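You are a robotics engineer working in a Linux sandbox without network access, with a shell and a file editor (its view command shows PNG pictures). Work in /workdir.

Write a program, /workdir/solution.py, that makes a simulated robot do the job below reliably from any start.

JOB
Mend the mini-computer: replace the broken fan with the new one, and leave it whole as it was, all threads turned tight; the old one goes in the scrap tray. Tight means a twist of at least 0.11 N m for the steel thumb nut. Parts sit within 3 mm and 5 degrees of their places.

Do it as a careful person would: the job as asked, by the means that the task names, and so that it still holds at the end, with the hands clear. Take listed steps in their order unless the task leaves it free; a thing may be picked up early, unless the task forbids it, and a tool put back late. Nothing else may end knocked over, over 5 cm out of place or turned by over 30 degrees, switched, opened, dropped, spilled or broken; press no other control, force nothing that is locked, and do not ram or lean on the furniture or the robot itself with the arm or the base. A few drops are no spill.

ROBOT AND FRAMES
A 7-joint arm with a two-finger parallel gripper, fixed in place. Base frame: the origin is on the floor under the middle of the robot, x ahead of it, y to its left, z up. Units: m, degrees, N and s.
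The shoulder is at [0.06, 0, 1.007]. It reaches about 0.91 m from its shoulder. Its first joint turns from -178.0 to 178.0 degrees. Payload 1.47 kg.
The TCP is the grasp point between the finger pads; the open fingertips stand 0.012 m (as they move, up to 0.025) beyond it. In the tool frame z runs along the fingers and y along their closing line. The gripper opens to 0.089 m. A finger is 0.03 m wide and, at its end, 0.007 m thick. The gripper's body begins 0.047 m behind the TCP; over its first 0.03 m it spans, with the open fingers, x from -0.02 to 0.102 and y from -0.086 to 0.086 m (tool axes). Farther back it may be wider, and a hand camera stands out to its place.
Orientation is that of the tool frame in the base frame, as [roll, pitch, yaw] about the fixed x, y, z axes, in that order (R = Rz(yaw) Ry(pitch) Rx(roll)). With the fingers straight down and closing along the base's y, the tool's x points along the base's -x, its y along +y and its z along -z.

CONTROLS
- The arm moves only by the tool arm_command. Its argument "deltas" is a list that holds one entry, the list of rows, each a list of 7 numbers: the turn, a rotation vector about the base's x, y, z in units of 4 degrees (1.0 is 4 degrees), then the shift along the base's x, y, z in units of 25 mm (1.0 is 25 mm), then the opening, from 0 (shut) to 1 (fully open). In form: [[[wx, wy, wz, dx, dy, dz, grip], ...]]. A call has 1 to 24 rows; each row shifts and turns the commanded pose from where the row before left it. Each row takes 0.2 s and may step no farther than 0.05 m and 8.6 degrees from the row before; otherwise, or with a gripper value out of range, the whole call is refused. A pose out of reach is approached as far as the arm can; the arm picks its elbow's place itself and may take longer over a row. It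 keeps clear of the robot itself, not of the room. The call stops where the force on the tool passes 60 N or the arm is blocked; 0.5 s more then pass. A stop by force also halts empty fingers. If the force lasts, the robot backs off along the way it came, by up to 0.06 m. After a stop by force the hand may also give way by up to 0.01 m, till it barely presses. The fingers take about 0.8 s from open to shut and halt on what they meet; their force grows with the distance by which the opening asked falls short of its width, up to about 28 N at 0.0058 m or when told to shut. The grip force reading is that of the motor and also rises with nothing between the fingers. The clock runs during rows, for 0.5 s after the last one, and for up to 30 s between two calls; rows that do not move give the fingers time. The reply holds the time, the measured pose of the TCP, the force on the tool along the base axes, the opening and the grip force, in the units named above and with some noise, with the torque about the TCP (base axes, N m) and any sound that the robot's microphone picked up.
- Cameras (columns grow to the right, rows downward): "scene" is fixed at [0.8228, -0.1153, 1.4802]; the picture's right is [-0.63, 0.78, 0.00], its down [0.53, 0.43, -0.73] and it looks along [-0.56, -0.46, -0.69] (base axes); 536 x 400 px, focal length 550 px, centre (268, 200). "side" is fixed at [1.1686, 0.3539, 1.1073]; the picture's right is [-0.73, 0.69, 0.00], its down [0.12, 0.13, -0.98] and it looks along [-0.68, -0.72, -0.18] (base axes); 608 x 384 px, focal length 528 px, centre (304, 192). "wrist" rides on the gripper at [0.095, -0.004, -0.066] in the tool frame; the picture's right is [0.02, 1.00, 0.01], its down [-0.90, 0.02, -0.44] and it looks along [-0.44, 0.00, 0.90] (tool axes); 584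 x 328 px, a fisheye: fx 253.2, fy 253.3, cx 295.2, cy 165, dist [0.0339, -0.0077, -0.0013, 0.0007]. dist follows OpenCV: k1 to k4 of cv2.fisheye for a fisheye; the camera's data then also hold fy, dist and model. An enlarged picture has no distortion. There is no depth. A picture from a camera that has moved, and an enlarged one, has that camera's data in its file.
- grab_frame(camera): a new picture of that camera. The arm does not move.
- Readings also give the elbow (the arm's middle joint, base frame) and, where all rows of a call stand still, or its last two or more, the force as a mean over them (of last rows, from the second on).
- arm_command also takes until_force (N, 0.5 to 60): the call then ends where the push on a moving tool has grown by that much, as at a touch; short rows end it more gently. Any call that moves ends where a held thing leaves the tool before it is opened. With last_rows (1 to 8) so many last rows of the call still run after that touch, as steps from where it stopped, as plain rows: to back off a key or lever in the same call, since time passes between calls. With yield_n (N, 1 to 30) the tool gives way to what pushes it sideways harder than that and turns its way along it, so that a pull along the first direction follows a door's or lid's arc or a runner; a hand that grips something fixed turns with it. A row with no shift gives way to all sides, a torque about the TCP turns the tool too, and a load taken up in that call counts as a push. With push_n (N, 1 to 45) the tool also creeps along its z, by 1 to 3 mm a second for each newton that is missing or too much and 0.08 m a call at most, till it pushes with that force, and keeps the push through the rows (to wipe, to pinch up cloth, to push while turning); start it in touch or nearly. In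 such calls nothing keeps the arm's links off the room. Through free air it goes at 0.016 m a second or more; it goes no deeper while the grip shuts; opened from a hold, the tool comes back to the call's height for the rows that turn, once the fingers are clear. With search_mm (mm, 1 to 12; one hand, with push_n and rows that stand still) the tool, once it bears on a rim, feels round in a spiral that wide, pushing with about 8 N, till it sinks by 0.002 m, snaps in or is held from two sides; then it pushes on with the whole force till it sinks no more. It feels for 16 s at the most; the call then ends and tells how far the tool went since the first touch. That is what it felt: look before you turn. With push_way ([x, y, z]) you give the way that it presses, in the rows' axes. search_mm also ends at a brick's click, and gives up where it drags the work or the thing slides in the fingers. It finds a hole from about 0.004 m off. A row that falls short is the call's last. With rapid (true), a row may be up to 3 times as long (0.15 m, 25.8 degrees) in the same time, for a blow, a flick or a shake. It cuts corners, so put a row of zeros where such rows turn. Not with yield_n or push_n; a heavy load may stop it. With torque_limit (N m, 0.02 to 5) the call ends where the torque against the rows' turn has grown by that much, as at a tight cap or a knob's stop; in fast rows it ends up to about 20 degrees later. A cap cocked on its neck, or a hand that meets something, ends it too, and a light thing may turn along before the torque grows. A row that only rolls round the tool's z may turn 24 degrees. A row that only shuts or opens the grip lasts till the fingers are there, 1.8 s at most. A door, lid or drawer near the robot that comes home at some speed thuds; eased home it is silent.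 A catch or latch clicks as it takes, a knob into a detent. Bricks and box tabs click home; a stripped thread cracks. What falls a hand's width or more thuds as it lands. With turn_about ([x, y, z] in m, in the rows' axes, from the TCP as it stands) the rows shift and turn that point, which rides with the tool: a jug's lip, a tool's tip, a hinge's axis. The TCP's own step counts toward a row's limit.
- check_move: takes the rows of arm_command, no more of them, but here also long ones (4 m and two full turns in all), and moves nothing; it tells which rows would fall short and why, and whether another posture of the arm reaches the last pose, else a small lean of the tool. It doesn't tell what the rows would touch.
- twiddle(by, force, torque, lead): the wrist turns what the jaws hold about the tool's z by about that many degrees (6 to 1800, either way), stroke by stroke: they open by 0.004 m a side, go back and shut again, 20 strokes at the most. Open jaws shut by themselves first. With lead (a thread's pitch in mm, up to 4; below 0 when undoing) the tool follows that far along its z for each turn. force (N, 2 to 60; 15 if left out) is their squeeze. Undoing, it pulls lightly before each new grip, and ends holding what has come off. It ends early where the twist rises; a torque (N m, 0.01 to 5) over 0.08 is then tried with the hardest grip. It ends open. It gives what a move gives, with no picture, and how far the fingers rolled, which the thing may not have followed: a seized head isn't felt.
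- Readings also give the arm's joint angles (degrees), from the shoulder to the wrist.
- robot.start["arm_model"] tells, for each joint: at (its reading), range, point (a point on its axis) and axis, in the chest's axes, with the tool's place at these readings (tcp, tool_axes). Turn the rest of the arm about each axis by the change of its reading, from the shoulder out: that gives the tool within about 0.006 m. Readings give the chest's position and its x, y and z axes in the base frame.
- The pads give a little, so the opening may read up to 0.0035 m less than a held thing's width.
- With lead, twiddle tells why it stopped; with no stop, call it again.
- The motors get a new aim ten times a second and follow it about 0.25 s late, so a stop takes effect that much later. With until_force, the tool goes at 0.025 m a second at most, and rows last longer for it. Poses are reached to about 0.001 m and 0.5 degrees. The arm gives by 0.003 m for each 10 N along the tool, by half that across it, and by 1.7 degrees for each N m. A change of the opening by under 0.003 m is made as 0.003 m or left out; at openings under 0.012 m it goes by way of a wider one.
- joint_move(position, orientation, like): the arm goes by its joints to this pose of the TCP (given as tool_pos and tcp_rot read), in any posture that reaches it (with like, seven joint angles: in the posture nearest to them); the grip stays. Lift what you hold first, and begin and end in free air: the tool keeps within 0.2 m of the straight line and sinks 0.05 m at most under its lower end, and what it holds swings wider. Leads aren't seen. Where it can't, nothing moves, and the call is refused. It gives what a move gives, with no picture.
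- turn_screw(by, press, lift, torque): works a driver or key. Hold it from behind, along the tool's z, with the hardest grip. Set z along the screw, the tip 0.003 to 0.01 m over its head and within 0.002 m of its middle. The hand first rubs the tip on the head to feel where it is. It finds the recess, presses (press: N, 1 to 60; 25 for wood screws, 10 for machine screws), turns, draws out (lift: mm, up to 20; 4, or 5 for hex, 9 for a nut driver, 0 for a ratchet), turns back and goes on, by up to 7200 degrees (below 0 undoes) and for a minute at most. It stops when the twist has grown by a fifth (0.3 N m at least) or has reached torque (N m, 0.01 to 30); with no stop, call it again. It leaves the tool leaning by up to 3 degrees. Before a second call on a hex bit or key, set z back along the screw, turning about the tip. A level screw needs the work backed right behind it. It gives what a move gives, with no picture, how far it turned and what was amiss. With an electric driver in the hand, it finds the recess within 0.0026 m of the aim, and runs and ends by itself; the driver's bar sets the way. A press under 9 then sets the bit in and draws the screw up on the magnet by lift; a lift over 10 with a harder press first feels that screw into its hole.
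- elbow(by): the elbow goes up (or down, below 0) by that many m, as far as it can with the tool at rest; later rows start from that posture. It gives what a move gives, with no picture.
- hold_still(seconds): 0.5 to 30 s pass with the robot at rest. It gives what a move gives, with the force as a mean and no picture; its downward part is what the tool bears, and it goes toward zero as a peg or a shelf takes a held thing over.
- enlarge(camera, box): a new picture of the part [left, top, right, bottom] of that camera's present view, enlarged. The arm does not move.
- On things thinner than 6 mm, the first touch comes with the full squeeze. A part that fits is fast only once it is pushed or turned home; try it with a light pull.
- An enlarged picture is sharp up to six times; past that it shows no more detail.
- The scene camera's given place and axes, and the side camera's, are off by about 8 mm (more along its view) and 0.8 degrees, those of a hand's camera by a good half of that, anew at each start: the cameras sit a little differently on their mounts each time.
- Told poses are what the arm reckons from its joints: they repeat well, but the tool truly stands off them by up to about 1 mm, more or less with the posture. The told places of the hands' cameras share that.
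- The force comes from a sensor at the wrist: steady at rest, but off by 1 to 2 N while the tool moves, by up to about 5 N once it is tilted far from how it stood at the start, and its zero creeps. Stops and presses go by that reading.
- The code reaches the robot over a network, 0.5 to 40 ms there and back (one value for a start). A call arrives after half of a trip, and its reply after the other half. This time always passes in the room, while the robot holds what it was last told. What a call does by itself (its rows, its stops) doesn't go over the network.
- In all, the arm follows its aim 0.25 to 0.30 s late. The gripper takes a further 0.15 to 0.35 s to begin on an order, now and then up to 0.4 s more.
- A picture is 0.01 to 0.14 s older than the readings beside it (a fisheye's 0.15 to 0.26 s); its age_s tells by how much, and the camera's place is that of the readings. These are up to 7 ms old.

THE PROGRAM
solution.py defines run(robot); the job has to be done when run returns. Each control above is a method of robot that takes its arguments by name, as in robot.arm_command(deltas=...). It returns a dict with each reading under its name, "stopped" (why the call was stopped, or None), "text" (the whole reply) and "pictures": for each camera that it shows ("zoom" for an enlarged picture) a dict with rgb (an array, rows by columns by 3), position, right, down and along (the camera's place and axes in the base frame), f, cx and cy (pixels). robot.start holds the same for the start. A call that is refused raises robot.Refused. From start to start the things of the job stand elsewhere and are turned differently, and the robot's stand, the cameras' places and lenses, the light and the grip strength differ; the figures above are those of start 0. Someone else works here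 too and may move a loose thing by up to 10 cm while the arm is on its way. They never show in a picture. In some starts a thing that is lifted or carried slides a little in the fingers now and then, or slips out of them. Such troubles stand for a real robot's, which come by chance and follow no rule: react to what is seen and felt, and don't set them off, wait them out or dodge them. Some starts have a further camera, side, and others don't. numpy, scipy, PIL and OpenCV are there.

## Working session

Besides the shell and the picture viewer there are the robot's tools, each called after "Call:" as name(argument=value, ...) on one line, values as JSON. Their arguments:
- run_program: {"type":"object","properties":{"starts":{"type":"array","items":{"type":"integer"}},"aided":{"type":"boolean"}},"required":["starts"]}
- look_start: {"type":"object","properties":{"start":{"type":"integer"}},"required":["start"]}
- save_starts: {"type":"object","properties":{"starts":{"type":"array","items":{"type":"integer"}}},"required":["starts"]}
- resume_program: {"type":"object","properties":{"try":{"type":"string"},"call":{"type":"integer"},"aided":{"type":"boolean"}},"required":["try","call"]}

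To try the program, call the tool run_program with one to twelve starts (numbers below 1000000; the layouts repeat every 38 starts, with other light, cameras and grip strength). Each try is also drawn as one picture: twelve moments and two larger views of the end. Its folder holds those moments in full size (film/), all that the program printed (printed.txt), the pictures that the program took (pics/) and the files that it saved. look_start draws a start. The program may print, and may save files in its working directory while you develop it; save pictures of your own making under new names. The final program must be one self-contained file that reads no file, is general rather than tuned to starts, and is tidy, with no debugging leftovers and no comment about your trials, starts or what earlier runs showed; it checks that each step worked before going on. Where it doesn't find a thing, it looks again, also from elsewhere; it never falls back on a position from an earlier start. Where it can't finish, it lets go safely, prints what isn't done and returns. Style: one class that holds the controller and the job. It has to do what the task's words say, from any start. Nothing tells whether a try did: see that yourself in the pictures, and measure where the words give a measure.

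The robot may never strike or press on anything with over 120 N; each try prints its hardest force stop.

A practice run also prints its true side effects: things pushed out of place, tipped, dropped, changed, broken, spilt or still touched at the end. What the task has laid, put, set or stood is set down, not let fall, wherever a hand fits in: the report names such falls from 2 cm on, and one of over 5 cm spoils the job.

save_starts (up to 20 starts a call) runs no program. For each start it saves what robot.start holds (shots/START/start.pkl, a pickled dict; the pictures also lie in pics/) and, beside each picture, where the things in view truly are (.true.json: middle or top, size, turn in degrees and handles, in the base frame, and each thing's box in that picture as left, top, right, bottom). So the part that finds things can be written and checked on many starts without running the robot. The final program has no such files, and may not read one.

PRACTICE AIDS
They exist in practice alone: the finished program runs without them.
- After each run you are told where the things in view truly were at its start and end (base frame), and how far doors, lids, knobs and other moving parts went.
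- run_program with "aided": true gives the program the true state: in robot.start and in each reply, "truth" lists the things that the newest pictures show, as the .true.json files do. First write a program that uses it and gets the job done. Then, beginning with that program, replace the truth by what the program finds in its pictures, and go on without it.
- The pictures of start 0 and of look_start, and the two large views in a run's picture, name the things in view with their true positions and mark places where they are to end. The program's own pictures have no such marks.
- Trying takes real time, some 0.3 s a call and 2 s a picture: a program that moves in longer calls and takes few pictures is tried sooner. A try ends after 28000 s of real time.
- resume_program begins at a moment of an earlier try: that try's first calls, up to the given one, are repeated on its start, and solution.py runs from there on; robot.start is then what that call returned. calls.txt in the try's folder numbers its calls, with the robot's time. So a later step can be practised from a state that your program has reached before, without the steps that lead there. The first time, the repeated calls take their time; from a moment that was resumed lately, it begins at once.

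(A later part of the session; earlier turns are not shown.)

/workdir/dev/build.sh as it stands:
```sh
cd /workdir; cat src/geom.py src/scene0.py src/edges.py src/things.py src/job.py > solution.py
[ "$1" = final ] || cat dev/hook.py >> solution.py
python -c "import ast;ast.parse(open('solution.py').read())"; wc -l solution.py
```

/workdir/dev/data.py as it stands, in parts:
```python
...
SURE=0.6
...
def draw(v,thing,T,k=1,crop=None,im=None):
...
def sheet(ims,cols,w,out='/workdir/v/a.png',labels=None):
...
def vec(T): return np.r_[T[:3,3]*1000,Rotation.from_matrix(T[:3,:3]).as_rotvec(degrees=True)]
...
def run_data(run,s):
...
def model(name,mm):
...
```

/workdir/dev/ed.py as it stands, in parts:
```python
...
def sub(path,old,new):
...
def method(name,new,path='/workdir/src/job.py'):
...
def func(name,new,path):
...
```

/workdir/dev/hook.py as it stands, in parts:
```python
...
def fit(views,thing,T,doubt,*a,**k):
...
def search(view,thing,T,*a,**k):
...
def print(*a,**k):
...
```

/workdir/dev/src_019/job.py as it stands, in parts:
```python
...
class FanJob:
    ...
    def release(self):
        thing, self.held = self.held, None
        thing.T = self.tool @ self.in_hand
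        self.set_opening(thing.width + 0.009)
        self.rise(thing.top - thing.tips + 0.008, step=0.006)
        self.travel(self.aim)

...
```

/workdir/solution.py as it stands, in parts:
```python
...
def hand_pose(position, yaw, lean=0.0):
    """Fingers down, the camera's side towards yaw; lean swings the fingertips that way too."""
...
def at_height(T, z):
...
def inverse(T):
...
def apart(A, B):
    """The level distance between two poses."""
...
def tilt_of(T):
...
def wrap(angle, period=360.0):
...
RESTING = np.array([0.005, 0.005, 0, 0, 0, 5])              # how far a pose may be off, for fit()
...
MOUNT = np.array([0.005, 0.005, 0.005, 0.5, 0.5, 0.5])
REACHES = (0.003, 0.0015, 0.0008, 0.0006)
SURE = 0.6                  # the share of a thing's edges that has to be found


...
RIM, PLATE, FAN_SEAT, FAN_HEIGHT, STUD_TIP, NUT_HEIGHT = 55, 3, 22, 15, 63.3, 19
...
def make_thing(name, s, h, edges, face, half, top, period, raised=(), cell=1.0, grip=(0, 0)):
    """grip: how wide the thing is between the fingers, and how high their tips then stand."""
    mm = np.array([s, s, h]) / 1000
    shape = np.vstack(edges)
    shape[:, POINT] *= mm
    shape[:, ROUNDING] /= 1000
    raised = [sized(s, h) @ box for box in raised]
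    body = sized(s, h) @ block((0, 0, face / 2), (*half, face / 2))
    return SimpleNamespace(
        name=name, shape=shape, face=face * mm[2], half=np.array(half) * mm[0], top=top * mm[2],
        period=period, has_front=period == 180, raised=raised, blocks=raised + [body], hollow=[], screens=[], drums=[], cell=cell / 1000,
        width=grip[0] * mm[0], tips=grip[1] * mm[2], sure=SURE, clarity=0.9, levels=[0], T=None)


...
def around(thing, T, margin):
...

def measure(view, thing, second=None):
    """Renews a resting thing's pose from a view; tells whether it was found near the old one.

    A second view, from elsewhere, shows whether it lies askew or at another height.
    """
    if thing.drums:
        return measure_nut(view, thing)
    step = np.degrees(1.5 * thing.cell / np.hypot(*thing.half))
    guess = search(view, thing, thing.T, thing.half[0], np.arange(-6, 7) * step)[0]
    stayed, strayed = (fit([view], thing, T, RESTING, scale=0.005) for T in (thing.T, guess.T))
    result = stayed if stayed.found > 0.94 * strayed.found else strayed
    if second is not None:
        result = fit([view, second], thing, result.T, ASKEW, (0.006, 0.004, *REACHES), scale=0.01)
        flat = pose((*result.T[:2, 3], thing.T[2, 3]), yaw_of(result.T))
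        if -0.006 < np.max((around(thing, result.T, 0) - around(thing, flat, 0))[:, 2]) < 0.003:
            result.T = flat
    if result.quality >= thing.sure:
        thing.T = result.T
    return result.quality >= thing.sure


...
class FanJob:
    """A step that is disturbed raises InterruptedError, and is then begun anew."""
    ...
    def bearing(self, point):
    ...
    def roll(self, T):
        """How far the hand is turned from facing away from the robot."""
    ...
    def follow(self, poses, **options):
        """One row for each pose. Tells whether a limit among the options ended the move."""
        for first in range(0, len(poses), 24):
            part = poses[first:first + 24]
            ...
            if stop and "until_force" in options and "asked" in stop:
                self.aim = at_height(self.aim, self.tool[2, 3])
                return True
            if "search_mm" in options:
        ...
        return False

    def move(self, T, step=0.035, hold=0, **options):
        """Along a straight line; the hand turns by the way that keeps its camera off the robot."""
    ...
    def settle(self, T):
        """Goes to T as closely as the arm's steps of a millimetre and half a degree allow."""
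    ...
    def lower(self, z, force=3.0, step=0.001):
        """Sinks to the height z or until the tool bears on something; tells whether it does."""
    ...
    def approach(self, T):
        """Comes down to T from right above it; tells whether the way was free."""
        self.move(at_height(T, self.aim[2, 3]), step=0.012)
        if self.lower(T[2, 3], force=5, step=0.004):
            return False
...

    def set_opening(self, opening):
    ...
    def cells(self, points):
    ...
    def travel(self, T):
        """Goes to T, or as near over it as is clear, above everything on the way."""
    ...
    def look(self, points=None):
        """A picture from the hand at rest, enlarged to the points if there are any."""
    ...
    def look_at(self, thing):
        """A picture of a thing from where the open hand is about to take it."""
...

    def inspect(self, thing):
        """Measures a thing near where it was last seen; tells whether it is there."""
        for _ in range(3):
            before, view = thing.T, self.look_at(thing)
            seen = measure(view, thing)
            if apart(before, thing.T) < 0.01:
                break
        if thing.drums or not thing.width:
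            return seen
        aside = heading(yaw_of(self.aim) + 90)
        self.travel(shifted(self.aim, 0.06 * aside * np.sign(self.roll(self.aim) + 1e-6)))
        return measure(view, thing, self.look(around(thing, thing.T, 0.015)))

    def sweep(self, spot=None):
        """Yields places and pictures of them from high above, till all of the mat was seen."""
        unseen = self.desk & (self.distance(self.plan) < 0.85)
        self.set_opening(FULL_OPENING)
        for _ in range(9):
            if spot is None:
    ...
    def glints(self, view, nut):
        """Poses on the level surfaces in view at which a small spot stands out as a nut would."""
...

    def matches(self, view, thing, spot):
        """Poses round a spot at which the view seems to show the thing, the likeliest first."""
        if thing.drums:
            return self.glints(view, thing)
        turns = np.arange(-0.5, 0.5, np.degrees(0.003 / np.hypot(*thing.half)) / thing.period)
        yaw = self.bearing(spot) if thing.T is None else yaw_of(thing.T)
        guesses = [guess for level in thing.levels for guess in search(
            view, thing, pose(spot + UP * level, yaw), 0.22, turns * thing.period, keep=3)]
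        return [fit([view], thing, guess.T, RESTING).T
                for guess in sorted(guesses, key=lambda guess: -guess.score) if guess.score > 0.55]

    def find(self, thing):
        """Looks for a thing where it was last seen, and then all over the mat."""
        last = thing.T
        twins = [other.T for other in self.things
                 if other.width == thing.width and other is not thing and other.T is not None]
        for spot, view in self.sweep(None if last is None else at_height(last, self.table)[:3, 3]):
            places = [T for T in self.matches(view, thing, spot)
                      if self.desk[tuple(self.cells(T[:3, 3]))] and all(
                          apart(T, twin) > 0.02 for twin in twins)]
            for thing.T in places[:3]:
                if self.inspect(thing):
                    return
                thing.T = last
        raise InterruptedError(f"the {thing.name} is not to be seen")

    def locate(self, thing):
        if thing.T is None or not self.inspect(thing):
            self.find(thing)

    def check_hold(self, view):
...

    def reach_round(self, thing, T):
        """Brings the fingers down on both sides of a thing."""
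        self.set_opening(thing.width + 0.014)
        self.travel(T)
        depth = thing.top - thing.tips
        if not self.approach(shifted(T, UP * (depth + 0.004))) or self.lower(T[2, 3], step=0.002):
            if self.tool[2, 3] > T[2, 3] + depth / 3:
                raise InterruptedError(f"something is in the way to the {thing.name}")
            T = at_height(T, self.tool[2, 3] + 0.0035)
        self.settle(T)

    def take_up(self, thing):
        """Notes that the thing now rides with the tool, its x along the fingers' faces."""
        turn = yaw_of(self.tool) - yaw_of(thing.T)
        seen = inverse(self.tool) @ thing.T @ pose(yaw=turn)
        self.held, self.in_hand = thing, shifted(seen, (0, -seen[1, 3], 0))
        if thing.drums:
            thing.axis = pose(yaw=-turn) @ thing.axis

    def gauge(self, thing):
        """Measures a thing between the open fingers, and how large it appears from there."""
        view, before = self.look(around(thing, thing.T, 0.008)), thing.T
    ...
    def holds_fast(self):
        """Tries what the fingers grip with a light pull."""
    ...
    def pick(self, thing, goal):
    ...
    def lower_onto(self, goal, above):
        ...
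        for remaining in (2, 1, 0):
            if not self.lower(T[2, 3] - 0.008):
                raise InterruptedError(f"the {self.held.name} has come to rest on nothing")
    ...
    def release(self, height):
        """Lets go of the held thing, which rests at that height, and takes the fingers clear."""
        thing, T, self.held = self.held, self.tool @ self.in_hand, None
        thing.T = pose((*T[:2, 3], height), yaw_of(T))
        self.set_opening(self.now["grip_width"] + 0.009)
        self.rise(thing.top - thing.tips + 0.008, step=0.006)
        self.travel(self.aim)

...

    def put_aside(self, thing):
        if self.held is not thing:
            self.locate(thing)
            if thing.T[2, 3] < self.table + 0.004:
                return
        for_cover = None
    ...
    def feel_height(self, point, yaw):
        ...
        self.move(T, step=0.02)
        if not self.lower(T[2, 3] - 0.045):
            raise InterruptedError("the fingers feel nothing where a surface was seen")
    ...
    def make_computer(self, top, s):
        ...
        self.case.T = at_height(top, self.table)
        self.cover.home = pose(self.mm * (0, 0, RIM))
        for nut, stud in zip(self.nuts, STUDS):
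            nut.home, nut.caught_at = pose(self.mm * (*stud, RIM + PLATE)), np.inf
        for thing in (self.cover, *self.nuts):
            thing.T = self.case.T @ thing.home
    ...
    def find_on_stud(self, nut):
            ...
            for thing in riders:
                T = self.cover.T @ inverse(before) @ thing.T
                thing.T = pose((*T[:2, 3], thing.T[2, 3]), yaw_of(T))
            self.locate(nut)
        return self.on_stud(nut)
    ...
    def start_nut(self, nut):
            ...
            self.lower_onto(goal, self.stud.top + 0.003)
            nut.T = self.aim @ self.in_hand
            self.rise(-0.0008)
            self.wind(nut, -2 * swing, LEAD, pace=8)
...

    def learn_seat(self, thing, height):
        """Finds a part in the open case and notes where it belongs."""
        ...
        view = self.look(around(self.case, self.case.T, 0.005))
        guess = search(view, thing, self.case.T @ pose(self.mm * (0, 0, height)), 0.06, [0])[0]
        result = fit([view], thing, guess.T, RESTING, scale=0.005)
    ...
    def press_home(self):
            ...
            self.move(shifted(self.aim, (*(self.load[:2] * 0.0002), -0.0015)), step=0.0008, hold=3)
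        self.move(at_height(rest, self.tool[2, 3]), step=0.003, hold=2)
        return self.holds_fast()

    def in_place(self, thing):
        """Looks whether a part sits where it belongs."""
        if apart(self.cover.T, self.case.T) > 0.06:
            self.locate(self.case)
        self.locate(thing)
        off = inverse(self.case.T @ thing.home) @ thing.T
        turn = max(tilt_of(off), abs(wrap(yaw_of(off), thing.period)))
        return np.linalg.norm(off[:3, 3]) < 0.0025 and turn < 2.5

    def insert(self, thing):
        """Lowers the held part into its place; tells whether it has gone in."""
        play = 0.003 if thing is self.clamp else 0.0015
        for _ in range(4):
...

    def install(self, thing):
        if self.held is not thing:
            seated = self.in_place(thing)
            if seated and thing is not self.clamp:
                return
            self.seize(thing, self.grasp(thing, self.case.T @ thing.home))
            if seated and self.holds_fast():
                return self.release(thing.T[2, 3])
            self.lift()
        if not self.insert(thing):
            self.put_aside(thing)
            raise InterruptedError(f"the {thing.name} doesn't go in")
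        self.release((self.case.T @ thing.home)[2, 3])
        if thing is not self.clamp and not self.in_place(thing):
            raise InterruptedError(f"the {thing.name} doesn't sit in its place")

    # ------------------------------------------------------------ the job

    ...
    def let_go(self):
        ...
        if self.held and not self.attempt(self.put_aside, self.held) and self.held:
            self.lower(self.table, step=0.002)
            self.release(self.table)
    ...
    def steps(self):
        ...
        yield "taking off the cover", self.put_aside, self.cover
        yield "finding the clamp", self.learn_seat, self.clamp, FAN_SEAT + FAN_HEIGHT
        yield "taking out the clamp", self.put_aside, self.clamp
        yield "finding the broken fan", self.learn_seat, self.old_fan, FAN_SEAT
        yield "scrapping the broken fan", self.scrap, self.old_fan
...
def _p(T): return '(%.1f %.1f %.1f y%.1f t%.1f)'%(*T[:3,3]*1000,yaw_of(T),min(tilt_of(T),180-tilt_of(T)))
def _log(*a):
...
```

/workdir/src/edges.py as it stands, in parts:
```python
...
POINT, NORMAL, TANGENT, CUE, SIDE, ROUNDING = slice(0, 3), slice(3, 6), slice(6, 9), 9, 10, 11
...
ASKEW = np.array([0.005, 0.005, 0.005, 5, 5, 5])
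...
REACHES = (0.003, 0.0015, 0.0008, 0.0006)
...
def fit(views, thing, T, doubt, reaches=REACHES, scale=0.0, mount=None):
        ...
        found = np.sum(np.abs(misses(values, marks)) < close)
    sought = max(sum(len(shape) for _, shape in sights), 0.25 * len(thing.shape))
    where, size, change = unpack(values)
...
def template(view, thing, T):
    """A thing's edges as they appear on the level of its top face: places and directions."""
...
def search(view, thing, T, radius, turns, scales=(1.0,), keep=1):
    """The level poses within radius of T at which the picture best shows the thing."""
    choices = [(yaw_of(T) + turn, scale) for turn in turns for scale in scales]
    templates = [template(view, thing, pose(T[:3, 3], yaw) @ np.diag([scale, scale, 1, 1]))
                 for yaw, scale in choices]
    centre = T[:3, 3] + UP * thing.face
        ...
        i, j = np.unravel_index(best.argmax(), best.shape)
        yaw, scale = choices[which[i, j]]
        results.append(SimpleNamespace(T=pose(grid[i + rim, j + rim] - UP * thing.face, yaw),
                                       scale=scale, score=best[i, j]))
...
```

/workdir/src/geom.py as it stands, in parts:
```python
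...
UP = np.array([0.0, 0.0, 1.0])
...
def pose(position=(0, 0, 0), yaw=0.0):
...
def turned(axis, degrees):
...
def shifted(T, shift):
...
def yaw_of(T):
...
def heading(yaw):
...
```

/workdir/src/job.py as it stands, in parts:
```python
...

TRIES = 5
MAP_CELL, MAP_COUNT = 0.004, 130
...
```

View /workdir/runs/030_start25/film.png

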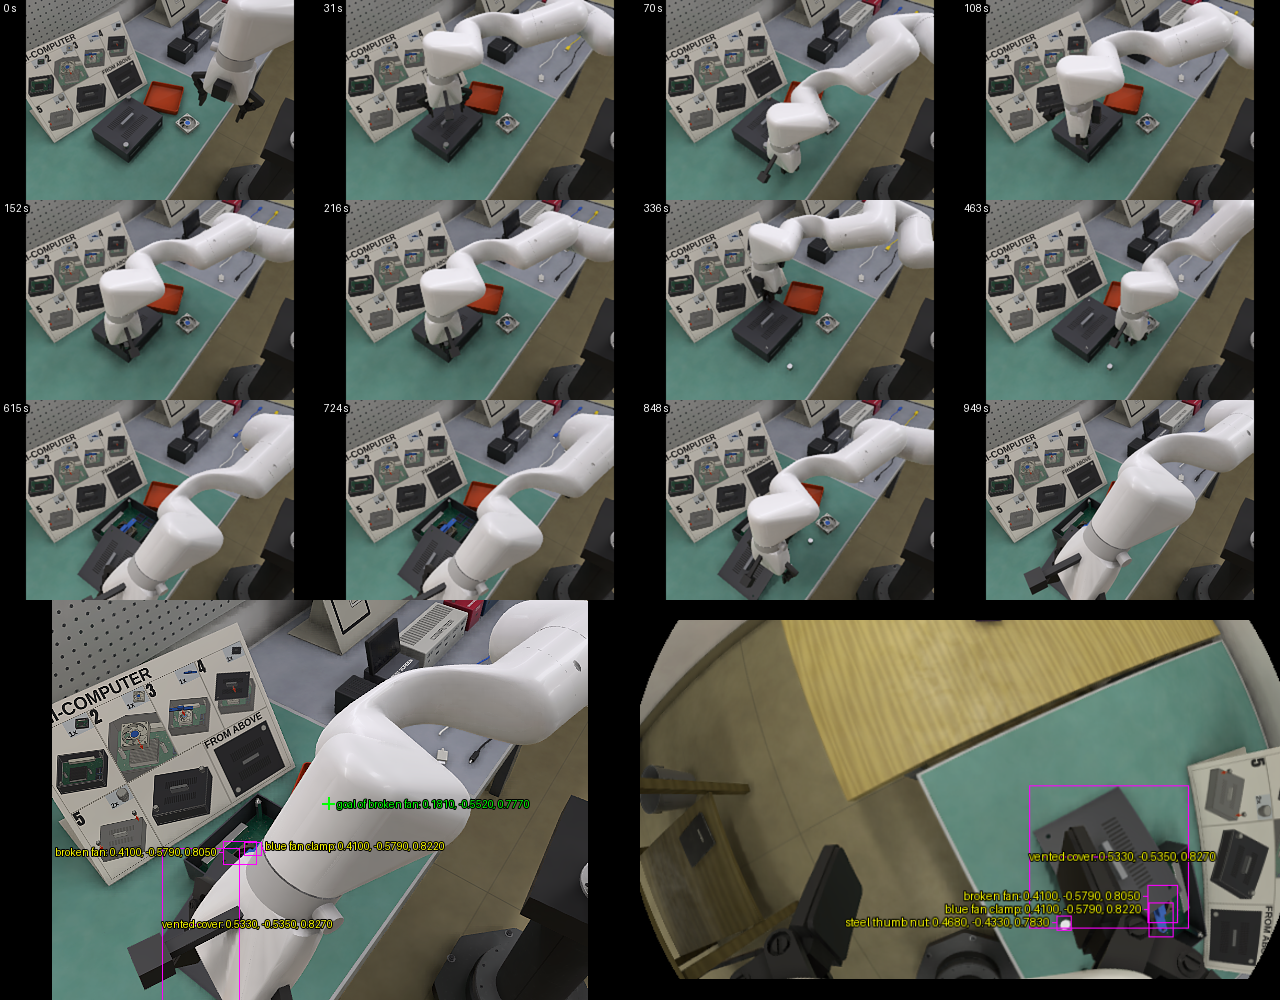

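```bash
cd /workdir && cp -r src dev/src_030
cat > /tmp/e.py <<'E'
exec(open('/workdir/dev/ed.py').read())
sub(ED,'''    """The level poses within radius of T at which the picture best shows the thing."""
    choices = [(yaw_of(T) + turn, scale) for turn in turns for scale in scales]
    templates = [template(view, thing, pose(T[:3, 3], yaw) @ np.diag([scale, scale, 1, 1]))
                 for yaw, scale in choices]''','''    """The poses within radius of T, and at its height, at which the view best shows the thing."""
    choices = [(T @ pose(yaw=turn), scale) for turn in turns for scale in scales]
    templates = [template(view, thing, choice @ np.diag([scale, scale, 1, 1]))
                 for choice, scale in choices]''')
sub(ED,'''        yaw, scale = choices[which[i, j]]
        results.append(SimpleNamespace(T=pose(grid[i + rim, j + rim] - UP * thing.face, yaw),''','''        choice, scale = choices[which[i, j]]
        results.append(SimpleNamespace(T=shifted(choice, grid[i + rim, j + rim] - centre),''')
E
python /tmp/e.py; cat > /tmp/t.py <<'E'
exec(open('/workdir/dev/data.py').read())
D=run_data('030','25')
f=[f for f in D['fits'] if f['views'][0][0]==351][0]; v=D['view'](*f['views'][0]); th=model('cover',f['mm'])
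print([t for t in v.truth if 'cover' in t['name']])
v.blocks=v.blocks[:7]
spot=np.array([.5305,-.5045,.773]); t0=time.time(); G=[]
for tilt,az in product((10,22,34,46),range(0,360,45)):
    T=pose(spot+UP*th.half.mean()*np.sin(np.radians(tilt)),-4.2)@turned(heading(az),tilt)
    g=search(v,th,T,0.08,np.arange(-45,45,2.0))[0]; G.append((g.score,tilt,az,g.T))
print(time.time()-t0); G.sort(key=lambda g:-g[0]); R=[]
for s,tilt,az,T in G[:12]:
    r=fit([v],th,T,ASKEW*3,(0.008,0.006,0.004,*REACHES)); R.append(r); print('%.2f'%s,tilt,az,'q%.2f'%r.quality,vec(r.T))
print(time.time()-t0)
r=max(R,key=lambda r:r.quality); sheet([draw(v,th,r.T)],1,700)
E
python /tmp/t.py
```

```text
[{'name': 'vented cover', 'centre': [0.533, -0.535, 0.827], 'size': [0.195, 0.162, 0.026], 'yaw': 176.0, 'tilt': 26, 'foot_top_z': [0.773, 0.88]}]
7.926907777786255
0.85 22 90 q0.94 [ 527.34 -534.39  814.77    1.18   25.81   -4.45]
0.70 34 90 q0.95 [ 527.32 -534.33  815.03    1.21   25.89   -4.45]
0.68 10 90 q0.49 [ 523.56 -531.47  792.57   -1.01   15.3    -5.14]
0.62 34 45 q0.30 [ 530.22 -532.17  822.53   13.06   26.     -6.96]
0.62 10 45 q0.49 [ 523.51 -535.4   789.72    1.42   14.34   -4.27]
0.61 22 135 q0.52 [ 525.24 -536.67  803.33   -4.31   21.47   -0.87]
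0.61 22 45 q0.94 [ 527.34 -534.4   814.78    1.2    25.81   -4.44]
0.60 46 90 q0.23 [ 512.26 -532.35  828.91    4.64   42.71   -4.64]
0.59 10 135 q0.54 [ 522.83 -535.54  798.05    0.49   16.76   -4.58]
0.56 22 180 q0.29 [ 526.71 -536.63  805.45  -10.83   13.34   -0.03]
0.56 34 135 q0.42 [ 530.58 -532.03  814.04   -8.58   25.45   -2.16]
0.56 10 0 q0.50 [ 523.49 -535.35  790.09    1.82   14.45   -4.2 ]
8.17073678970337
```

View /workdir/v/a.png

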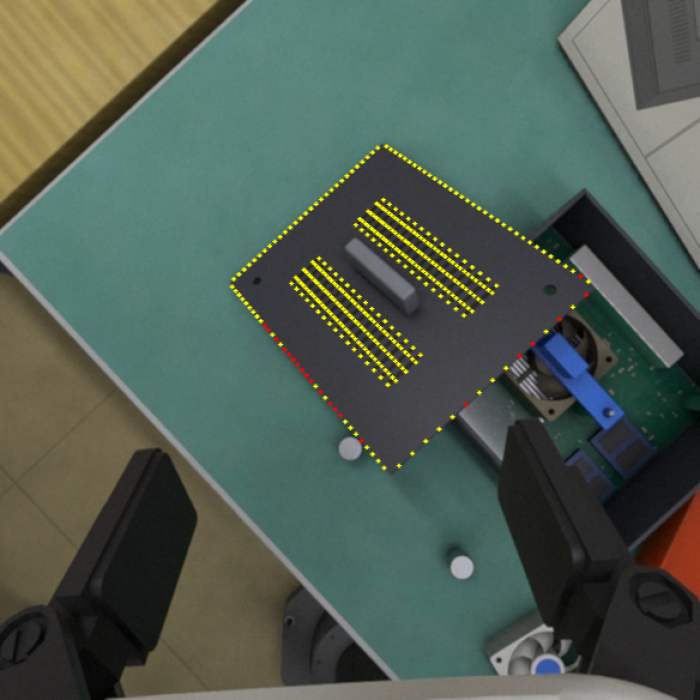

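```bash
cd /workdir && cat > /tmp/e.py <<'E'
exec(open('/workdir/dev/ed.py').read())
sub(ED,'''REACHES = (0.003, 0.0015, 0.0008, 0.0006)
''','''REACHES = (0.003, 0.0015, 0.0008, 0.0006)
WIDE_REACHES = (0.006, 0.005, 0.004, *REACHES)
''')
sub(TH,'ASKEW, (0.006, 0.004, *REACHES), scale=0.01)','ASKEW, WIDE_REACHES, scale=0.01)')
sub(TH,'''        flat = pose((*result.T[:2, 3], thing.T[2, 3]), yaw_of(result.T))
        if -0.006 < np.max((around(thing, result.T, 0) - around(thing, flat, 0))[:, 2]) < 0.003:
            result.T = flat
''','')
sub(TH,'''        period=period, has_front=period == 180, raised=raised, blocks=raised + [body], hollow=[], screens=[], drums=[], cell=cell / 1000,
        width=grip[0] * mm[0], tips=grip[1] * mm[2], sure=SURE, clarity=0.9, levels=[0], T=None)''','''        period=period, has_front=period == 180, width=grip[0] * mm[0], tips=grip[1] * mm[2],
        raised=raised, blocks=raised + [body], hollow=[], screens=[], drums=[],
        cell=cell / 1000, sure=SURE, clarity=0.9, T=None, fallen=False)''')
sub(TH,'''def measure(view''','''def tumbles(thing):
    """Ways in which a fallen part may lie on others, as changes to its pose on the mat."""
    return [pose(UP * level) for level in (0.02, 0.04, 0.06)] + [
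        pose(UP * (level + thing.half.mean() * np.sin(np.radians(tilt))))
        @ turned(heading(yaw), tilt)
        for level, tilt, yaw in product((0, 0.025), (12, 26, 40, 54), range(0, 360, 45))]


def measure(view''')
method('lower','''
    def advance(self, T, force=3.0, step=0.001):
        """Sinks towards T till the tool bears on something; tells whether it does."""
        while True:
            before = self.tool[2, 3]
            if not self.move(T, step=step, until_force=force):
                return False
            if before - self.tool[2, 3] < 0.0005:
                return True
''')
sub(J,'''                self.aim = at_height(self.aim, self.tool[2, 3])
                return True''','''                z = self.tool[2, 3]
                self.aim = at_height(min(part, key=lambda T: abs(T[2, 3] - z)), z)
                return True''')
sub(J,'self.lower(T[2, 3], force=5, step=0.004)','self.advance(T, force=5, step=0.004)')
sub(J,'self.lower(T[2, 3] - 0.008)','self.advance(at_height(self.aim, T[2, 3] - 0.008))')
sub(J,'self.lower(T[2, 3] - 0.045)','self.advance(shifted(T, -0.045 * UP))')
sub(J,'self.lower(self.table, step=0.002)','self.advance(at_height(self.aim, self.table), step=0.002)')
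method('reach_round','''
    def reach_round(self, thing, T):
        """Brings the fingers down on both sides of a thing."""
        out, depth = thing.T[:3, 2], thing.top - thing.tips
        hover = shifted(T, out * (depth + 0.004))
        self.set_opening(thing.width + 0.014)
        self.travel(hover)
        if not self.approach(hover) or self.advance(T, step=0.002):
            short = (self.tool - T)[:3, 3] @ out
            if short > depth / 3:
                raise InterruptedError(f"something is in the way to the {thing.name}")
            T = shifted(T, out * (short + 0.0035))
        self.settle(T)
''')
method('take_up','''
    def take_up(self, thing):
        """Notes that the thing now rides with the tool, its x along the fingers' faces."""
        turn = yaw_of(inverse(thing.T) @ self.tool)
        seen = inverse(self.tool) @ thing.T @ pose(yaw=turn)
        pitch = np.degrees(np.arctan2(seen[2, 0], seen[0, 0]))
        self.held, self.in_hand = thing, hand_pose(seen[:3, 3] * (1, 0, 1), 0, pitch)
        if thing.drums:
            thing.axis = pose(yaw=-turn) @ thing.axis
''')
method('inspect','''
    def inspect(self, thing):
        """Measures a thing near where it was last seen; tells whether it is there."""
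        for _ in range(3):
            before, view = thing.T, self.look_at(thing)
            seen = measure(view, thing)
            if apart(before, thing.T) < 0.01:
                break
        if thing.drums or not thing.width:
            return seen
        inward = heading(yaw_of(self.aim) + np.copysign(90, self.roll(self.aim)))
        self.travel(shifted(self.aim, 0.06 * inward))
        seen = measure(view, thing, self.look(around(thing, thing.T, 0.015)))
        for level in (self.table, self.table + thing.home[2, 3]):
            if -0.006 < around(thing, thing.T, 0)[:4, 2].max() - level < 0.003:
                thing.T = levelled(thing.T, level)
        return seen
''')
func('apply','''
def levelled(T, z):
    return pose((*T[:2, 3], z), yaw_of(T))


def apply(T, points):
    return np.asarray(points, float) @ T[:3, :3].T + T[:3, 3]
''',GE)
sub(J,'''        thing, T, self.held = self.held, self.tool @ self.in_hand, None
        thing.T = pose((*T[:2, 3], height), yaw_of(T))
''','''        thing, self.held = self.held, None
        thing.T = levelled(self.tool @ self.in_hand, height)
''')
sub(J,'''                T = self.cover.T @ inverse(before) @ thing.T
                thing.T = pose((*T[:2, 3], thing.T[2, 3]), yaw_of(T))
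''','''                thing.T = levelled(self.cover.T @ inverse(before) @ thing.T, thing.T[2, 3])
''')
sub(J,'''            nut.T = self.aim @ self.in_hand
''','''            nut.T = pose((self.aim @ self.in_hand)[:3, 3])
''')
method('matches','''
    def matches(self, view, thing, spot):
        """Poses round a spot at which the view seems to show the thing, the likeliest first."""
        if thing.drums:
            return self.glints(view, thing)
        step = np.degrees(0.003 / np.hypot(*thing.half))
        turns = np.arange(-thing.period / 2, thing.period / 2, step)
        flat = pose(spot, self.bearing(spot) if thing.T is None else yaw_of(thing.T))
        guesses = search(view, thing, flat, 0.22, turns, keep=3)
        if thing.fallen and apart(flat, thing.T) < 0.05:
            guesses += [search(view, thing, flat @ T, 0.08, turns)[0] for T in tumbles(thing)]
        freedom = (2 * ASKEW, WIDE_REACHES) if thing.fallen else (RESTING, REACHES)
        results = [fit([view], thing, guess.T, *freedom) for guess in guesses if guess.score > 0.5]
        return [result.T for result in sorted(results, key=lambda result: -result.found)
                if result.quality > SURE / 2]
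''')
method('find','''
    def find(self, thing):
        """Looks for a thing where it was last seen, and then all over the mat."""
        last = thing.T
        twins = [other.T for other in self.things
                 if other.width == thing.width and other is not thing and other.T is not None]
        for spot, view in self.sweep(None if last is None else at_height(last, self.table)[:3, 3]):
            tried = []
            for T in self.matches(view, thing, spot):
                if len(tried) < 3 and self.desk[tuple(self.cells(T[:3, 3]))] and \\
                        all(apart(T, other) > 0.015 for other in twins + tried):
                    thing.T = T
                    if self.inspect(thing):
                        thing.fallen = False
                        return
                    thing.T = last
                    tried.append(T)
        raise InterruptedError(f"the {thing.name} is not to be seen")
''')
sub(J,'if thing.T is None or not self.inspect(thing):','if thing.T is None or thing.fallen or not self.inspect(thing):')
sub(J,'''    def put_aside(self, thing):
        if self.held is not thing:
            self.locate(thing)
            if thing.T[2, 3] < self.table + 0.004:
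                return''','''    def on_mat(self, thing):
        return not thing.fallen and around(thing, thing.T, 0)[:4, 2].max() < self.table + 0.004

    def put_aside(self, thing):
        if self.held is not thing:
            self.locate(thing)
            if self.on_mat(thing):
                return''')
sub(J,'''        self.cover.home = pose(self.mm * (0, 0, RIM))
''','''        self.cover.home = pose(self.mm * (0, 0, RIM))
        self.clamp.home = pose(self.mm * (0, 0, FAN_SEAT + FAN_HEIGHT))
        self.old_fan.home = self.new_fan.home = pose(self.mm * (0, 0, FAN_SEAT))
''')
sub(J,'def learn_seat(self, thing, height):','def learn_seat(self, thing):')
sub(J,'self.case.T @ pose(self.mm * (0, 0, height)), 0.06','self.case.T @ thing.home, 0.06')
sub(J,'self.learn_seat, self.clamp, FAN_SEAT + FAN_HEIGHT','self.learn_seat, self.clamp')
sub(J,'self.learn_seat, self.old_fan, FAN_SEAT','self.learn_seat, self.old_fan')
sub(J,'''        self.move(at_height(rest, self.tool[2, 3]), step=0.003, hold=2)
        return self.holds_fast()''','''        self.move(at_height(rest, self.tool[2, 3]), step=0.003, hold=2)
        self.snapped = self.holds_fast()
        return self.snapped''')
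method('in_place','''
    def in_place(self, thing):
        """Whether a part sits where it belongs: the clamp was felt, the others are looked at."""
        if thing is self.clamp:
            return self.snapped
        self.locate(thing)
        if thing is not self.cover:
            self.locate(self.case)
        off = inverse(self.case.T @ thing.home) @ thing.T
        turn = max(tilt_of(off), abs(wrap(yaw_of(off), thing.period)))
        return np.linalg.norm(off[:3, 3]) < 0.0025 and turn < 2.5
''')
method('install','''
    def install(self, thing):
        if self.held is not thing and not self.on_mat(thing):
            if self.in_place(thing):
                return
            self.put_aside(thing)
        if self.held is not thing:
            self.locate(self.case)
            self.locate(thing)
            self.pick(thing, self.case.T @ thing.home)
        if not self.insert(thing):
            self.put_aside(thing)
            raise InterruptedError(f"the {thing.name} doesn't go in")
        self.release((self.case.T @ thing.home)[2, 3])
        if not self.in_place(thing):
            raise InterruptedError(f"the {thing.name} doesn't sit in its place")
''')
sub(J,'''            thing, T, self.held = self.held, self.tool @ self.in_hand, None
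            fell_back = apart(T, thing.T) < 0.02 and not thing.drums
            thing.T = pose((*T[:2, 3], thing.T[2, 3] if fell_back else self.table), yaw_of(T))
            thing.levels = self.mm[2] * np.array([0, FAN_SEAT, FAN_SEAT + FAN_HEIGHT, RIM])
''','''            thing, self.held = self.held, None
            thing.T, thing.fallen = levelled(self.tool @ self.in_hand, self.table), True
''')
E
python /tmp/e.py
cat > dev/drop.py <<'E'

# ======== DROP TEST HOOK ========
_follow=FanJob.follow
def _follow2(self,poses,**o):
    th=self.held
    if th and not o and len(poses)>3 and apart(poses[-1],self.aim)>0.05:
        rng=_D.setdefault('rng',np.random.default_rng(int(self.table*1e7)+SEED)); done=_D.setdefault('dropped',set())
        key=(th.name,sys._getframe(1) and _D.get('step'))
        if th.name in DROP and key not in done and len(done)<MAXDROPS:
            done.add(key)
            if rng.random()<CHANCE:
                k=int(rng.integers(1,len(poses)-1)); _follow(self,poses[:k])
                self.opening=self.now['grip_width']+0.005; _follow(self,(poses[k:k+2]+[poses[k+1]]*3))
                self.opening=0.0; _follow(self,[self.aim]*3)
                self.now=self.robot.hold_still(seconds=2); rep=self.robot.grab_frame(camera='scene'); tr=rep.get('truth') or []
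                _log('DROP',th.name,k,len(poses),_p(self.tool)); _D['lastdrop']=th
                raise InterruptedError('DROP '+th.name)
    return _follow(self,poses,**o)
FanJob.follow=_follow2
_attempt=FanJob.attempt
def _attempt2(self,step,*a):
    _D['step']=step.__name__; return _attempt(self,step,*a)
FanJob.attempt=_attempt2
E
cat > dev/build_drop.sh <<'E'
# build_drop.sh "names" chance seed
cd /workdir; sh dev/build.sh; echo "DROP='$1'.split(','); CHANCE=$2; SEED=$3; MAXDROPS=99" >> solution.py; cat dev/drop.py >> solution.py
E
sh dev/build.sh; python dev/lint.py; sh dev/build_drop.sh "cover,clamp,new fan,broken fan" 1 0
python - <<'E'
exec(open('/workdir/dev/data.py').read())
tool=hand_pose((0,0,.03),30,12); seen=inverse(tool)@pose(yaw=30); p=np.degrees(np.arctan2(seen[2,0],seen[0,0])); print(np.abs(hand_pose(seen[:3,3],0,p)-seen).max())
E
```

```text
1712 solution.py
no such attr set()
long lines [208, 558, 1060, 1152, 1166, 1205, 1477]
1712 solution.py
1.1102230246251565e-16
```

Call:
run_program(starts=[26,27], aided=true)

```text
start 26: the program ran to its end; ended at 822 s after 550 calls; force stops 0; side effects: mc clamp on the floor; picture: runs/031_start26/film.png
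truly, at the start (base frame, m): new fan middle [0.113, -0.482, 0.739], turned -17.0 degrees; vented cover middle [0.391, -0.59, 0.794], turned 167.0 degrees; steel thumb nut middle [0.478, -0.547, 0.795], turned 167.0 degrees; steel thumb nut middle [0.304, -0.632, 0.796], turned 122.0 degrees; scrap top [0.193, -0.615, 0.735], turned 70.0 degrees; mini computer middle [0.391, -0.59, 0.761], turned 167.0 degrees
truly, at the end (base frame, m): new fan middle [0.113, -0.482, 0.739], turned -17.0 degrees; vented cover middle [0.643, -0.524, 0.743], turned 108.0 degrees; steel thumb nut middle [0.254, -0.486, 0.74], turned 179.0 degrees; steel thumb nut middle [0.072, -0.59, 0.74], turned 0.0 degrees; broken fan middle [0.412, -0.594, 0.759], turned 168.0 degrees; scrap top [0.193, -0.615, 0.735], turned 70.0 degrees; mini computer middle [0.39, -0.589, 0.761], turned 168.0 degrees; scrap tray middle [0.193, -0.615, 0.743], turned 70.0 degrees; leaflet middle [0.247, -0.865, 0.859], turned 171.0 degrees
Disturbed: DROP cover
Disturbed: DROP clamp
Disturbed: the clamp is no longer where it was
Disturbed: the clamp is no longer where it was
Disturbed: the clamp is no longer where it was
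Disturbed: something is in the way to the clamp
Not done: taking out the clamp, and all that comes after it.
t 821.8 calls 550

start 27: the program ran to its end; ended at 729 s after 457 calls; force stops 0; side effects: none; picture: runs/031_start27/film.png
truly, at the start (base frame, m): new fan middle [0.099, -0.48, 0.766], turned -15.0 degrees; vented cover middle [0.327, -0.597, 0.829], turned 165.0 degrees; steel thumb nut middle [0.418, -0.558, 0.83], turned 165.0 degrees; steel thumb nut middle [0.236, -0.637, 0.83], turned 165.0 degrees; scrap top [0.132, -0.635, 0.762], turned 98.0 degrees; mini computer middle [0.327, -0.597, 0.791], turned 165.0 degrees
truly, at the end (base frame, m): new fan middle [0.099, -0.48, 0.766], turned -15.0 degrees; vented cover middle [0.535, -0.533, 0.77], turned 90.0 degrees; blue fan clamp middle [0.257, -0.418, 0.765], turned -159.0 degrees; steel thumb nut middle [0.399, -0.47, 0.768], turned 27.0 degrees; steel thumb nut middle [0.19, -0.501, 0.768], turned 43.0 degrees; broken fan middle [0.349, -0.602, 0.789], turned 165.0 degrees; scrap top [0.132, -0.635, 0.762], turned 98.0 degrees; mini computer middle [0.327, -0.596, 0.791], turned 165.0 degrees; scrap tray middle [0.132, -0.635, 0.77], turned 98.0 degrees
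Disturbed: DROP cover
Disturbed: stopped in row 4: the held thing left the tool; the commanded pose is now the measured one
Disturbed: the cover is no longer where it was
Disturbed: DROP clamp
Disturbed: a pose is out of reach
Disturbed: a pose is out of reach
Disturbed: a pose is out of reach
Disturbed: a pose is out of reach
Disturbed: a pose is out of reach
Disturbed: a pose is out of reach
Disturbed: a pose is out of reach
Disturbed: a pose is out of reach
Disturbed: a pose is out of reach
Not done: taking out the clamp, and all that comes after it.
t 729.2 calls 457
```

```bash
cd /workdir && cat > dev/dl.sh <<'E'
# dl.sh run start name nlines [occurrence]: log after a drop
awk -v n="DROP $3" -v k=${5:-1} 'index($0,n) && !/PRINT|!!!/{c++} c>=k' /workdir/runs/$1_start$2/log.txt | grep -v -E "search |= wind|holds_fast|locate |release|recover|PRINT" | awk '{ if ($2=="fit") { key=$0; sub(/^[^[]*/,"",key); sub(/\].*/,"",key); q=$0; sub(/.* q/,"",q); q=q+0; if (key==last) { if (q>bq) {best=$0; bq=q} } else { if (best!="") print best; best=$0; bq=q; last=key } } else { if (best!="") print best; best=""; last=""; print } }' | sed -E 's/ +/ /g; s/\[ /[/g; s/ \]/]/g; s/\) d \[[^]]*\]/)/; s/ corr .*//; s/ t0\.0//g; s/-> None //; s/ dyaw/ dy/; s/ ff28//; s/InterruptedError//; s/ Tq\[[^]]*\]//; s/ err \[[^]]*\]//' | cut -c1-165 | head -$4
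E
sh dev/dl.sh 031 26 clamp 24; echo; sh dev/dl.sh 031 27 cover 32; echo;  sh dev/dl.sh 031 27 clamp 16
```

```text
 611.8 DROP clamp 5 7 (413.7 -463.1 832.8 y-12.4 t0.2)
 611.8 !!! put_aside ('DROP clamp')
 616.9 put_aside clamp 
 616.9 find clamp 
 623.5 fit clamp [400] q0.95 n92 (432.5 -529.1 738.9 y-12.6 t41.6) 
 643.3 fit clamp [403] q0.30 n43 (420.5 -425.3 785.7 y-6.8 t88.8) 
 645.8 fit clamp [403, 406] q0.40 n125 (423.5 -425.9 788.2 y-7.6 t85.0) 
 648.3 fit clamp [409] q0.72 n101 (395.6 -420.4 758.0 y-6.7 t82.0) 
 650.9 fit clamp [412] q0.75 n110 (398.3 -420.7 757.6 y-6.6 t82.0) 
 653.4 fit clamp [412, 415] q0.28 n81 (396.2 -419.4 742.5 y-6.3 t79.5) 
 656.6 fit clamp [418] q0.33 n48 (397.3 -565.9 764.6 y-9.8 t21.8) 
 659.1 fit clamp [418, 421] q0.33 n93 (397.9 -565.9 765.1 y-9.2 t29.2) 
 663.8 fit clamp [424] q0.80 n81 (222.3 -559.0 727.2 y-20.0 t31.7) 
 670.3 fit clamp [428] q0.33 n40 (214.2 -565.8 727.7 y-20.3 t31.7) 
 672.8 fit clamp [428, 431] q0.34 n91 (218.5 -564.0 744.6 y-20.2 t76.1) 
 678.7 fit clamp [436] q0.40 n40 (253.4 -607.6 727.5 y69.9 t37.1) 
 681.2 fit clamp [436, 439] q0.25 n47 (255.5 -605.0 722.2 y69.8 t52.4) 
 683.8 fit clamp [442] q0.44 n59 (149.7 -580.4 720.8 y69.7 t3.9) 
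 686.3 fit clamp [442, 445] q0.39 n78 (144.9 -586.6 741.2 y69.6 t58.1) 
 695.5 fit clamp [451] q0.41 n34 (451.6 -511.0 731.7 y-12.6 t0.4) 
 701.1 fit clamp [455] q0.59 n48 (490.1 -589.0 730.5 y-102.1 t3.0) 
 705.3 fit clamp [455, 460] q0.62 n90 (488.8 -588.9 740.1 y-102.1 t4.1) 
 705.3 = parking_place clamp None -> (454.7 -470.6 731.9 y-12.6)
 705.3 pick clamp (454.7 -470.6 731.9 y-12.6) 

 494.4 DROP cover 4 12 (429.8 -563.4 871.2 y-52.6 t6.3)
 494.4 !!! put_aside ('DROP cover')
 496.5 ## 322 arm_command None stopped in row 4: the held thing left the tool; the commanded pose is now the measured one [0.4286, -0.5636, 0.8769] [-0.3, -0.4, 0.1]
 497.6 !!! lift ('stopped in row 4: the held thing left the tool; the commanded pose is now the measured one')
 502.8 put_aside cover 
 502.8 find cover 
 507.7 fit cover [329] q0.80 n310 (505.8 -578.5 789.0 y-12.7 t18.5) TRUE d[9.2 -1.5 -31.] dy -0.3 tilt 19
 536.0 fit cover [332] q0.79 n286 (510.8 -579.8 788.9 y-12.7 t18.5) TRUE d[4.2 -0.2 -30.9] dy -0.3 tilt 19
 538.6 fit cover [332, 335] q0.82 n561 (504.8 -578.4 791.5 y-12.7 t19.6) TRUE d[10.2 -1.6 -33.5] dy -0.3 tilt 19
 538.6 = parking_place cover None -> (534.9 -533.6 758.5 y-90.0)
 538.6 pick cover (534.9 -533.6 758.5 y-90.0) 
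 538.6 seize cover (505.7 -578.7 827.8 y-12.8 t7.4) 
 547.5 = settle (513.0 -580.4 848.9 y-12.8 t7.4) F[-0.06 -0.17 -0.14]
 554.0 = settle (505.7 -578.7 827.8 y-12.8 t7.4) F[-0.17 -0.21 -0.14]
 555.0 fit cover [347] q0.91 n232 (512.5 -580.0 791.3 y-12.7 t19.6) TRUE d[2.5 0. -33.3] dy -0.3 tilt 19
 555.0 !!! seize ('the cover is no longer where it was')
 560.5 put_aside cover 
 565.6 fit cover [355] q0.95 n345 (511.7 -579.6 791.6 y-12.7 t19.6) TRUE d[3.3 -0.4 -33.6] dy -0.3 tilt 19
 568.3 fit cover [355, 358] q0.94 n643 (510.8 -580.0 788.8 y-12.7 t19.7) TRUE d[4.2 0. -30.8] dy -0.3 tilt 19
 568.3 = parking_place cover None -> (534.9 -533.6 758.5 y-90.0)
 568.3 pick cover (534.9 -533.6 758.5 y-90.0) 
 568.3 seize cover (511.7 -580.3 825.1 y-12.8 t7.3) 
 577.9 = settle (519.1 -582.1 846.2 y-12.8 t7.3) F[-0.22 -0.02 0.17]
 583.3 = settle (511.7 -580.3 825.1 y-12.8 t7.3) F[-0.04 0.01 -0.03]
 584.3 fit cover [370] q0.85 n197 (510.9 -579.9 788.8 y-12.7 t19.7) TRUE d[4.1 -0.1 -30.8] dy -0.3 tilt 19
 586.3 = close_on cover tool (511.6 -579.9 824.7 y-12.7 t7.4) F[0.06 -0.07 0.08] w10.4
 586.3 = take_up cover in_hand [-5.33 0. -35.51 0. 27.07 0.]
 589.3 = lift tool (511.8 -579.6 841.0 y-12.7 t7.4) F[-0.17 -0.25 -1.4] w10.4
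 596.6 fit cover [377] q0.94 n247 (534.6 -533.6 770.3 y-90.0 t0.4) TRUE d[0.4 0.6 -0.3] dy 0.0 tilt 0
 596.6 = check_hold view377 in_hand [-5.38 -0.09 -35.66 -0. 26.68 -0.04]
 599.7 = settle (535.0 -522.4 798.8 y-90.0 t26.7) F[-0.42 -0.1 -1.06]
 603.7 = lower_onto (534.9 -533.6 758.5 y-90.0) 0.0060 -> -0.0013 tool (535.4 -522.2 791.5 y-90.0 t26.9) F[-0.5 0.4 0.2] w10.4

 650.2 DROP clamp 5 9 (293.1 -480.2 856.5 y-3.4)
 650.2 !!! put_aside ('DROP clamp')
 655.4 put_aside clamp 
 655.4 find clamp 
 662.0 fit clamp [425] q0.81 n120 (250.9 -415.6 802.1 y18.4 t84.3) TRUE d[6.1 -2.4 -46.1] dy 2.6 tilt 99
 682.7 fit clamp [428] q0.41 n61 (253.5 -412.3 780.9 y18.9 t84.3) TRUE d[3.5 -5.7 -24.9] dy 2.1 tilt 99
 685.3 fit clamp [428, 431] q0.61 n201 (253.9 -410.2 767.0 y20.9 t67.9) TRUE d[3.1 -7.8 -11.] dy 0.1 tilt 99
 685.3 = parking_place clamp None -> (254.9 -437.6 758.5 y-0.2)
 685.3 pick clamp (254.9 -437.6 758.5 y-0.2) 
 685.3 seize clamp (275.5 -434.6 754.7 y-133.8 t70.8) 
 688.8 ## REACH 434 [0.2517, -0.4124, 0.9856] [118.7, 6.0, -135.9] [-63.0, 67.6, 25.5, 20.3, -34.3, 154.8, 70.9] ['out of reach, approached as far as the arm can: ro
 691.7 !!! seize ('a pose is out of reach')
 695.1 ## REACH 437 [0.2506, -0.4105, 1.0012] [118.9, 6.0, -135.8] [-54.7, 64.5, -15.5, 23.3, -8.2, 151.9, 57.6] ['out of reach, approached as far as the arm can: ro
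 700.5 ## REACH 440 [0.2493, -0.4088, 1.0085] [118.8, 6.0, -135.7] [-53.5, 65.6, -22.8, 21.0, -4.4, 153.5, 54.3] ['out of reach, approached as far as the arm can: ro
 705.3 ## REACH 443 [0.2485, -0.407, 1.0159] [118.9, 6.0, -135.7] [-52.1, 63.9, -26.3, 23.6, -2.8, 152.8, 52.9] ['out of reach, approached as far as the arm can: row
 710.1 ## REACH 446 [0.2471, -0.4054, 1.0228] [119.0, 6.5, -135.6] [-52.2, 64.0, -27.8, 22.4, -2.3, 153.9, 51.4] ['out of reach, approached as far as the arm can: ro
```

```bash
cd /workdir && for r in 018 019 026 027 029 030; do python dev/slides.py $r 2.5 2>&1 | cut -c1-150; done; grep -c "" /dev/null; for f in runs/0{19,26,27,29,30}_*/log.txt; do awk -v f=$f '/locate /{n=$3" "$4} /fit /&&/TRUE/&&n{ s=$0; sub(/.*TRUE d\[/,"",s); sub(/\].*/,"",s); split(s,a," "); d=sqrt(a[1]^2+a[2]^2); if (d>15) print f,$1,n,int(d); n="" }' $f; done | sed 's/runs.//; s/.log.txt//' | head -30
```

```text
10 
16 
17 
2 
3 
31 
4 
5 503.6 cover q0.86 [-5.1 0.1 -5.2 0.1 -0.1 0.2]
6 
7 
8 
9 
10 
11 
12 
13 
14 
16 727.4 cover q0.81 [-1.5 0.3 -5.1 -0. 0. 0. ]; 1049.3 clamp q0.51 [-1.2 -0.1 -0.5 0.1 6.8 0.3]; 1050.9 ## 653 arm_command None stopped in row 2: the
17 
2 
31 
37 707.1 nut q0.41 [-4.5 -0.1 -0.9 0. 10. 0. ]; 745.2 cover q0.15 [-0.4 0.1 -4.9 0.1 -0.1 -0.1]; 1247.8 nut q0.47 [-5.7 -0.1 -1. 0. 10. 0. ]; 1362.1 n
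5 
8 
13 
8 1120.2 nut q0.49 [ 1.1 0. -0.1 0.1 -6. -0. ]
16 729.4 cover q0.79 [-1.6 0.2 -6.2 -0. -0.1 -0.1]; 964.4 ## 588 arm_command thud None [0.0713, -0.5551, 0.766] [-0.2, 0.4, 0.2] 0.0888; 1003.5 ## 618
3 
31 
5 614.0 broken fan q0.24 [-0.1 0.2 -4.6 -0. -0.9 0. ]; 797.0 cover q0.58 [-0.1 0.2 -2.7 0. 0.1 0.1]
14 
3 
15 
18 
19 717.6 new fan q0.91 [-0.5 -0.3 -5.9 0. 0.7 0.1]; 916.9 nut q0.93 [-1.1 -0.1 -2.9 -0. 0.5 0. ]
20 
21 
22 
23 
24 
25 464.1 nut q0.89 [ 1.1 -0.1 -3. 0.1 -0.9 -0. ]; 504.3 ## 337 arm_command None stopped in row 9: the held thing left the tool; the commanded pose is 
4 
6 
9 
0
019_start13 810.3 nut  71
019_start13 895.7 nut  66
019_start31 704.3 new fan 40
026_start13 684.6 new fan 97
027_start16 923.0 clamp  60
027_start16 1040.8 case  21
027_start16 1043.6 clamp  20
030_start25 516.3 cover  30
030_start25 628.2 cover  29
030_start25 739.0 cover  29
030_start25 846.4 cover  30
030_start6 1065.3 nut  107
```

```bash
cd /workdir
cat > /tmp/e.py <<'E'
exec(open('/workdir/dev/ed.py').read())
sub(ED,'0.25 * len(thing.shape))','0.25 * len(views) * len(thing.shape))')
sub(J,'TRIES = 5','TRIES = 8')
sub(J,'''                thing.T = levelled(thing.T, level)
        return seen''','''                thing.T = levelled(thing.T, level)
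        return seen and tilt_of(thing.T) < 55''')
E
python /tmp/e.py; sh dev/build_drop.sh "nut" 0.5 0
```

```text
1712 solution.py
```

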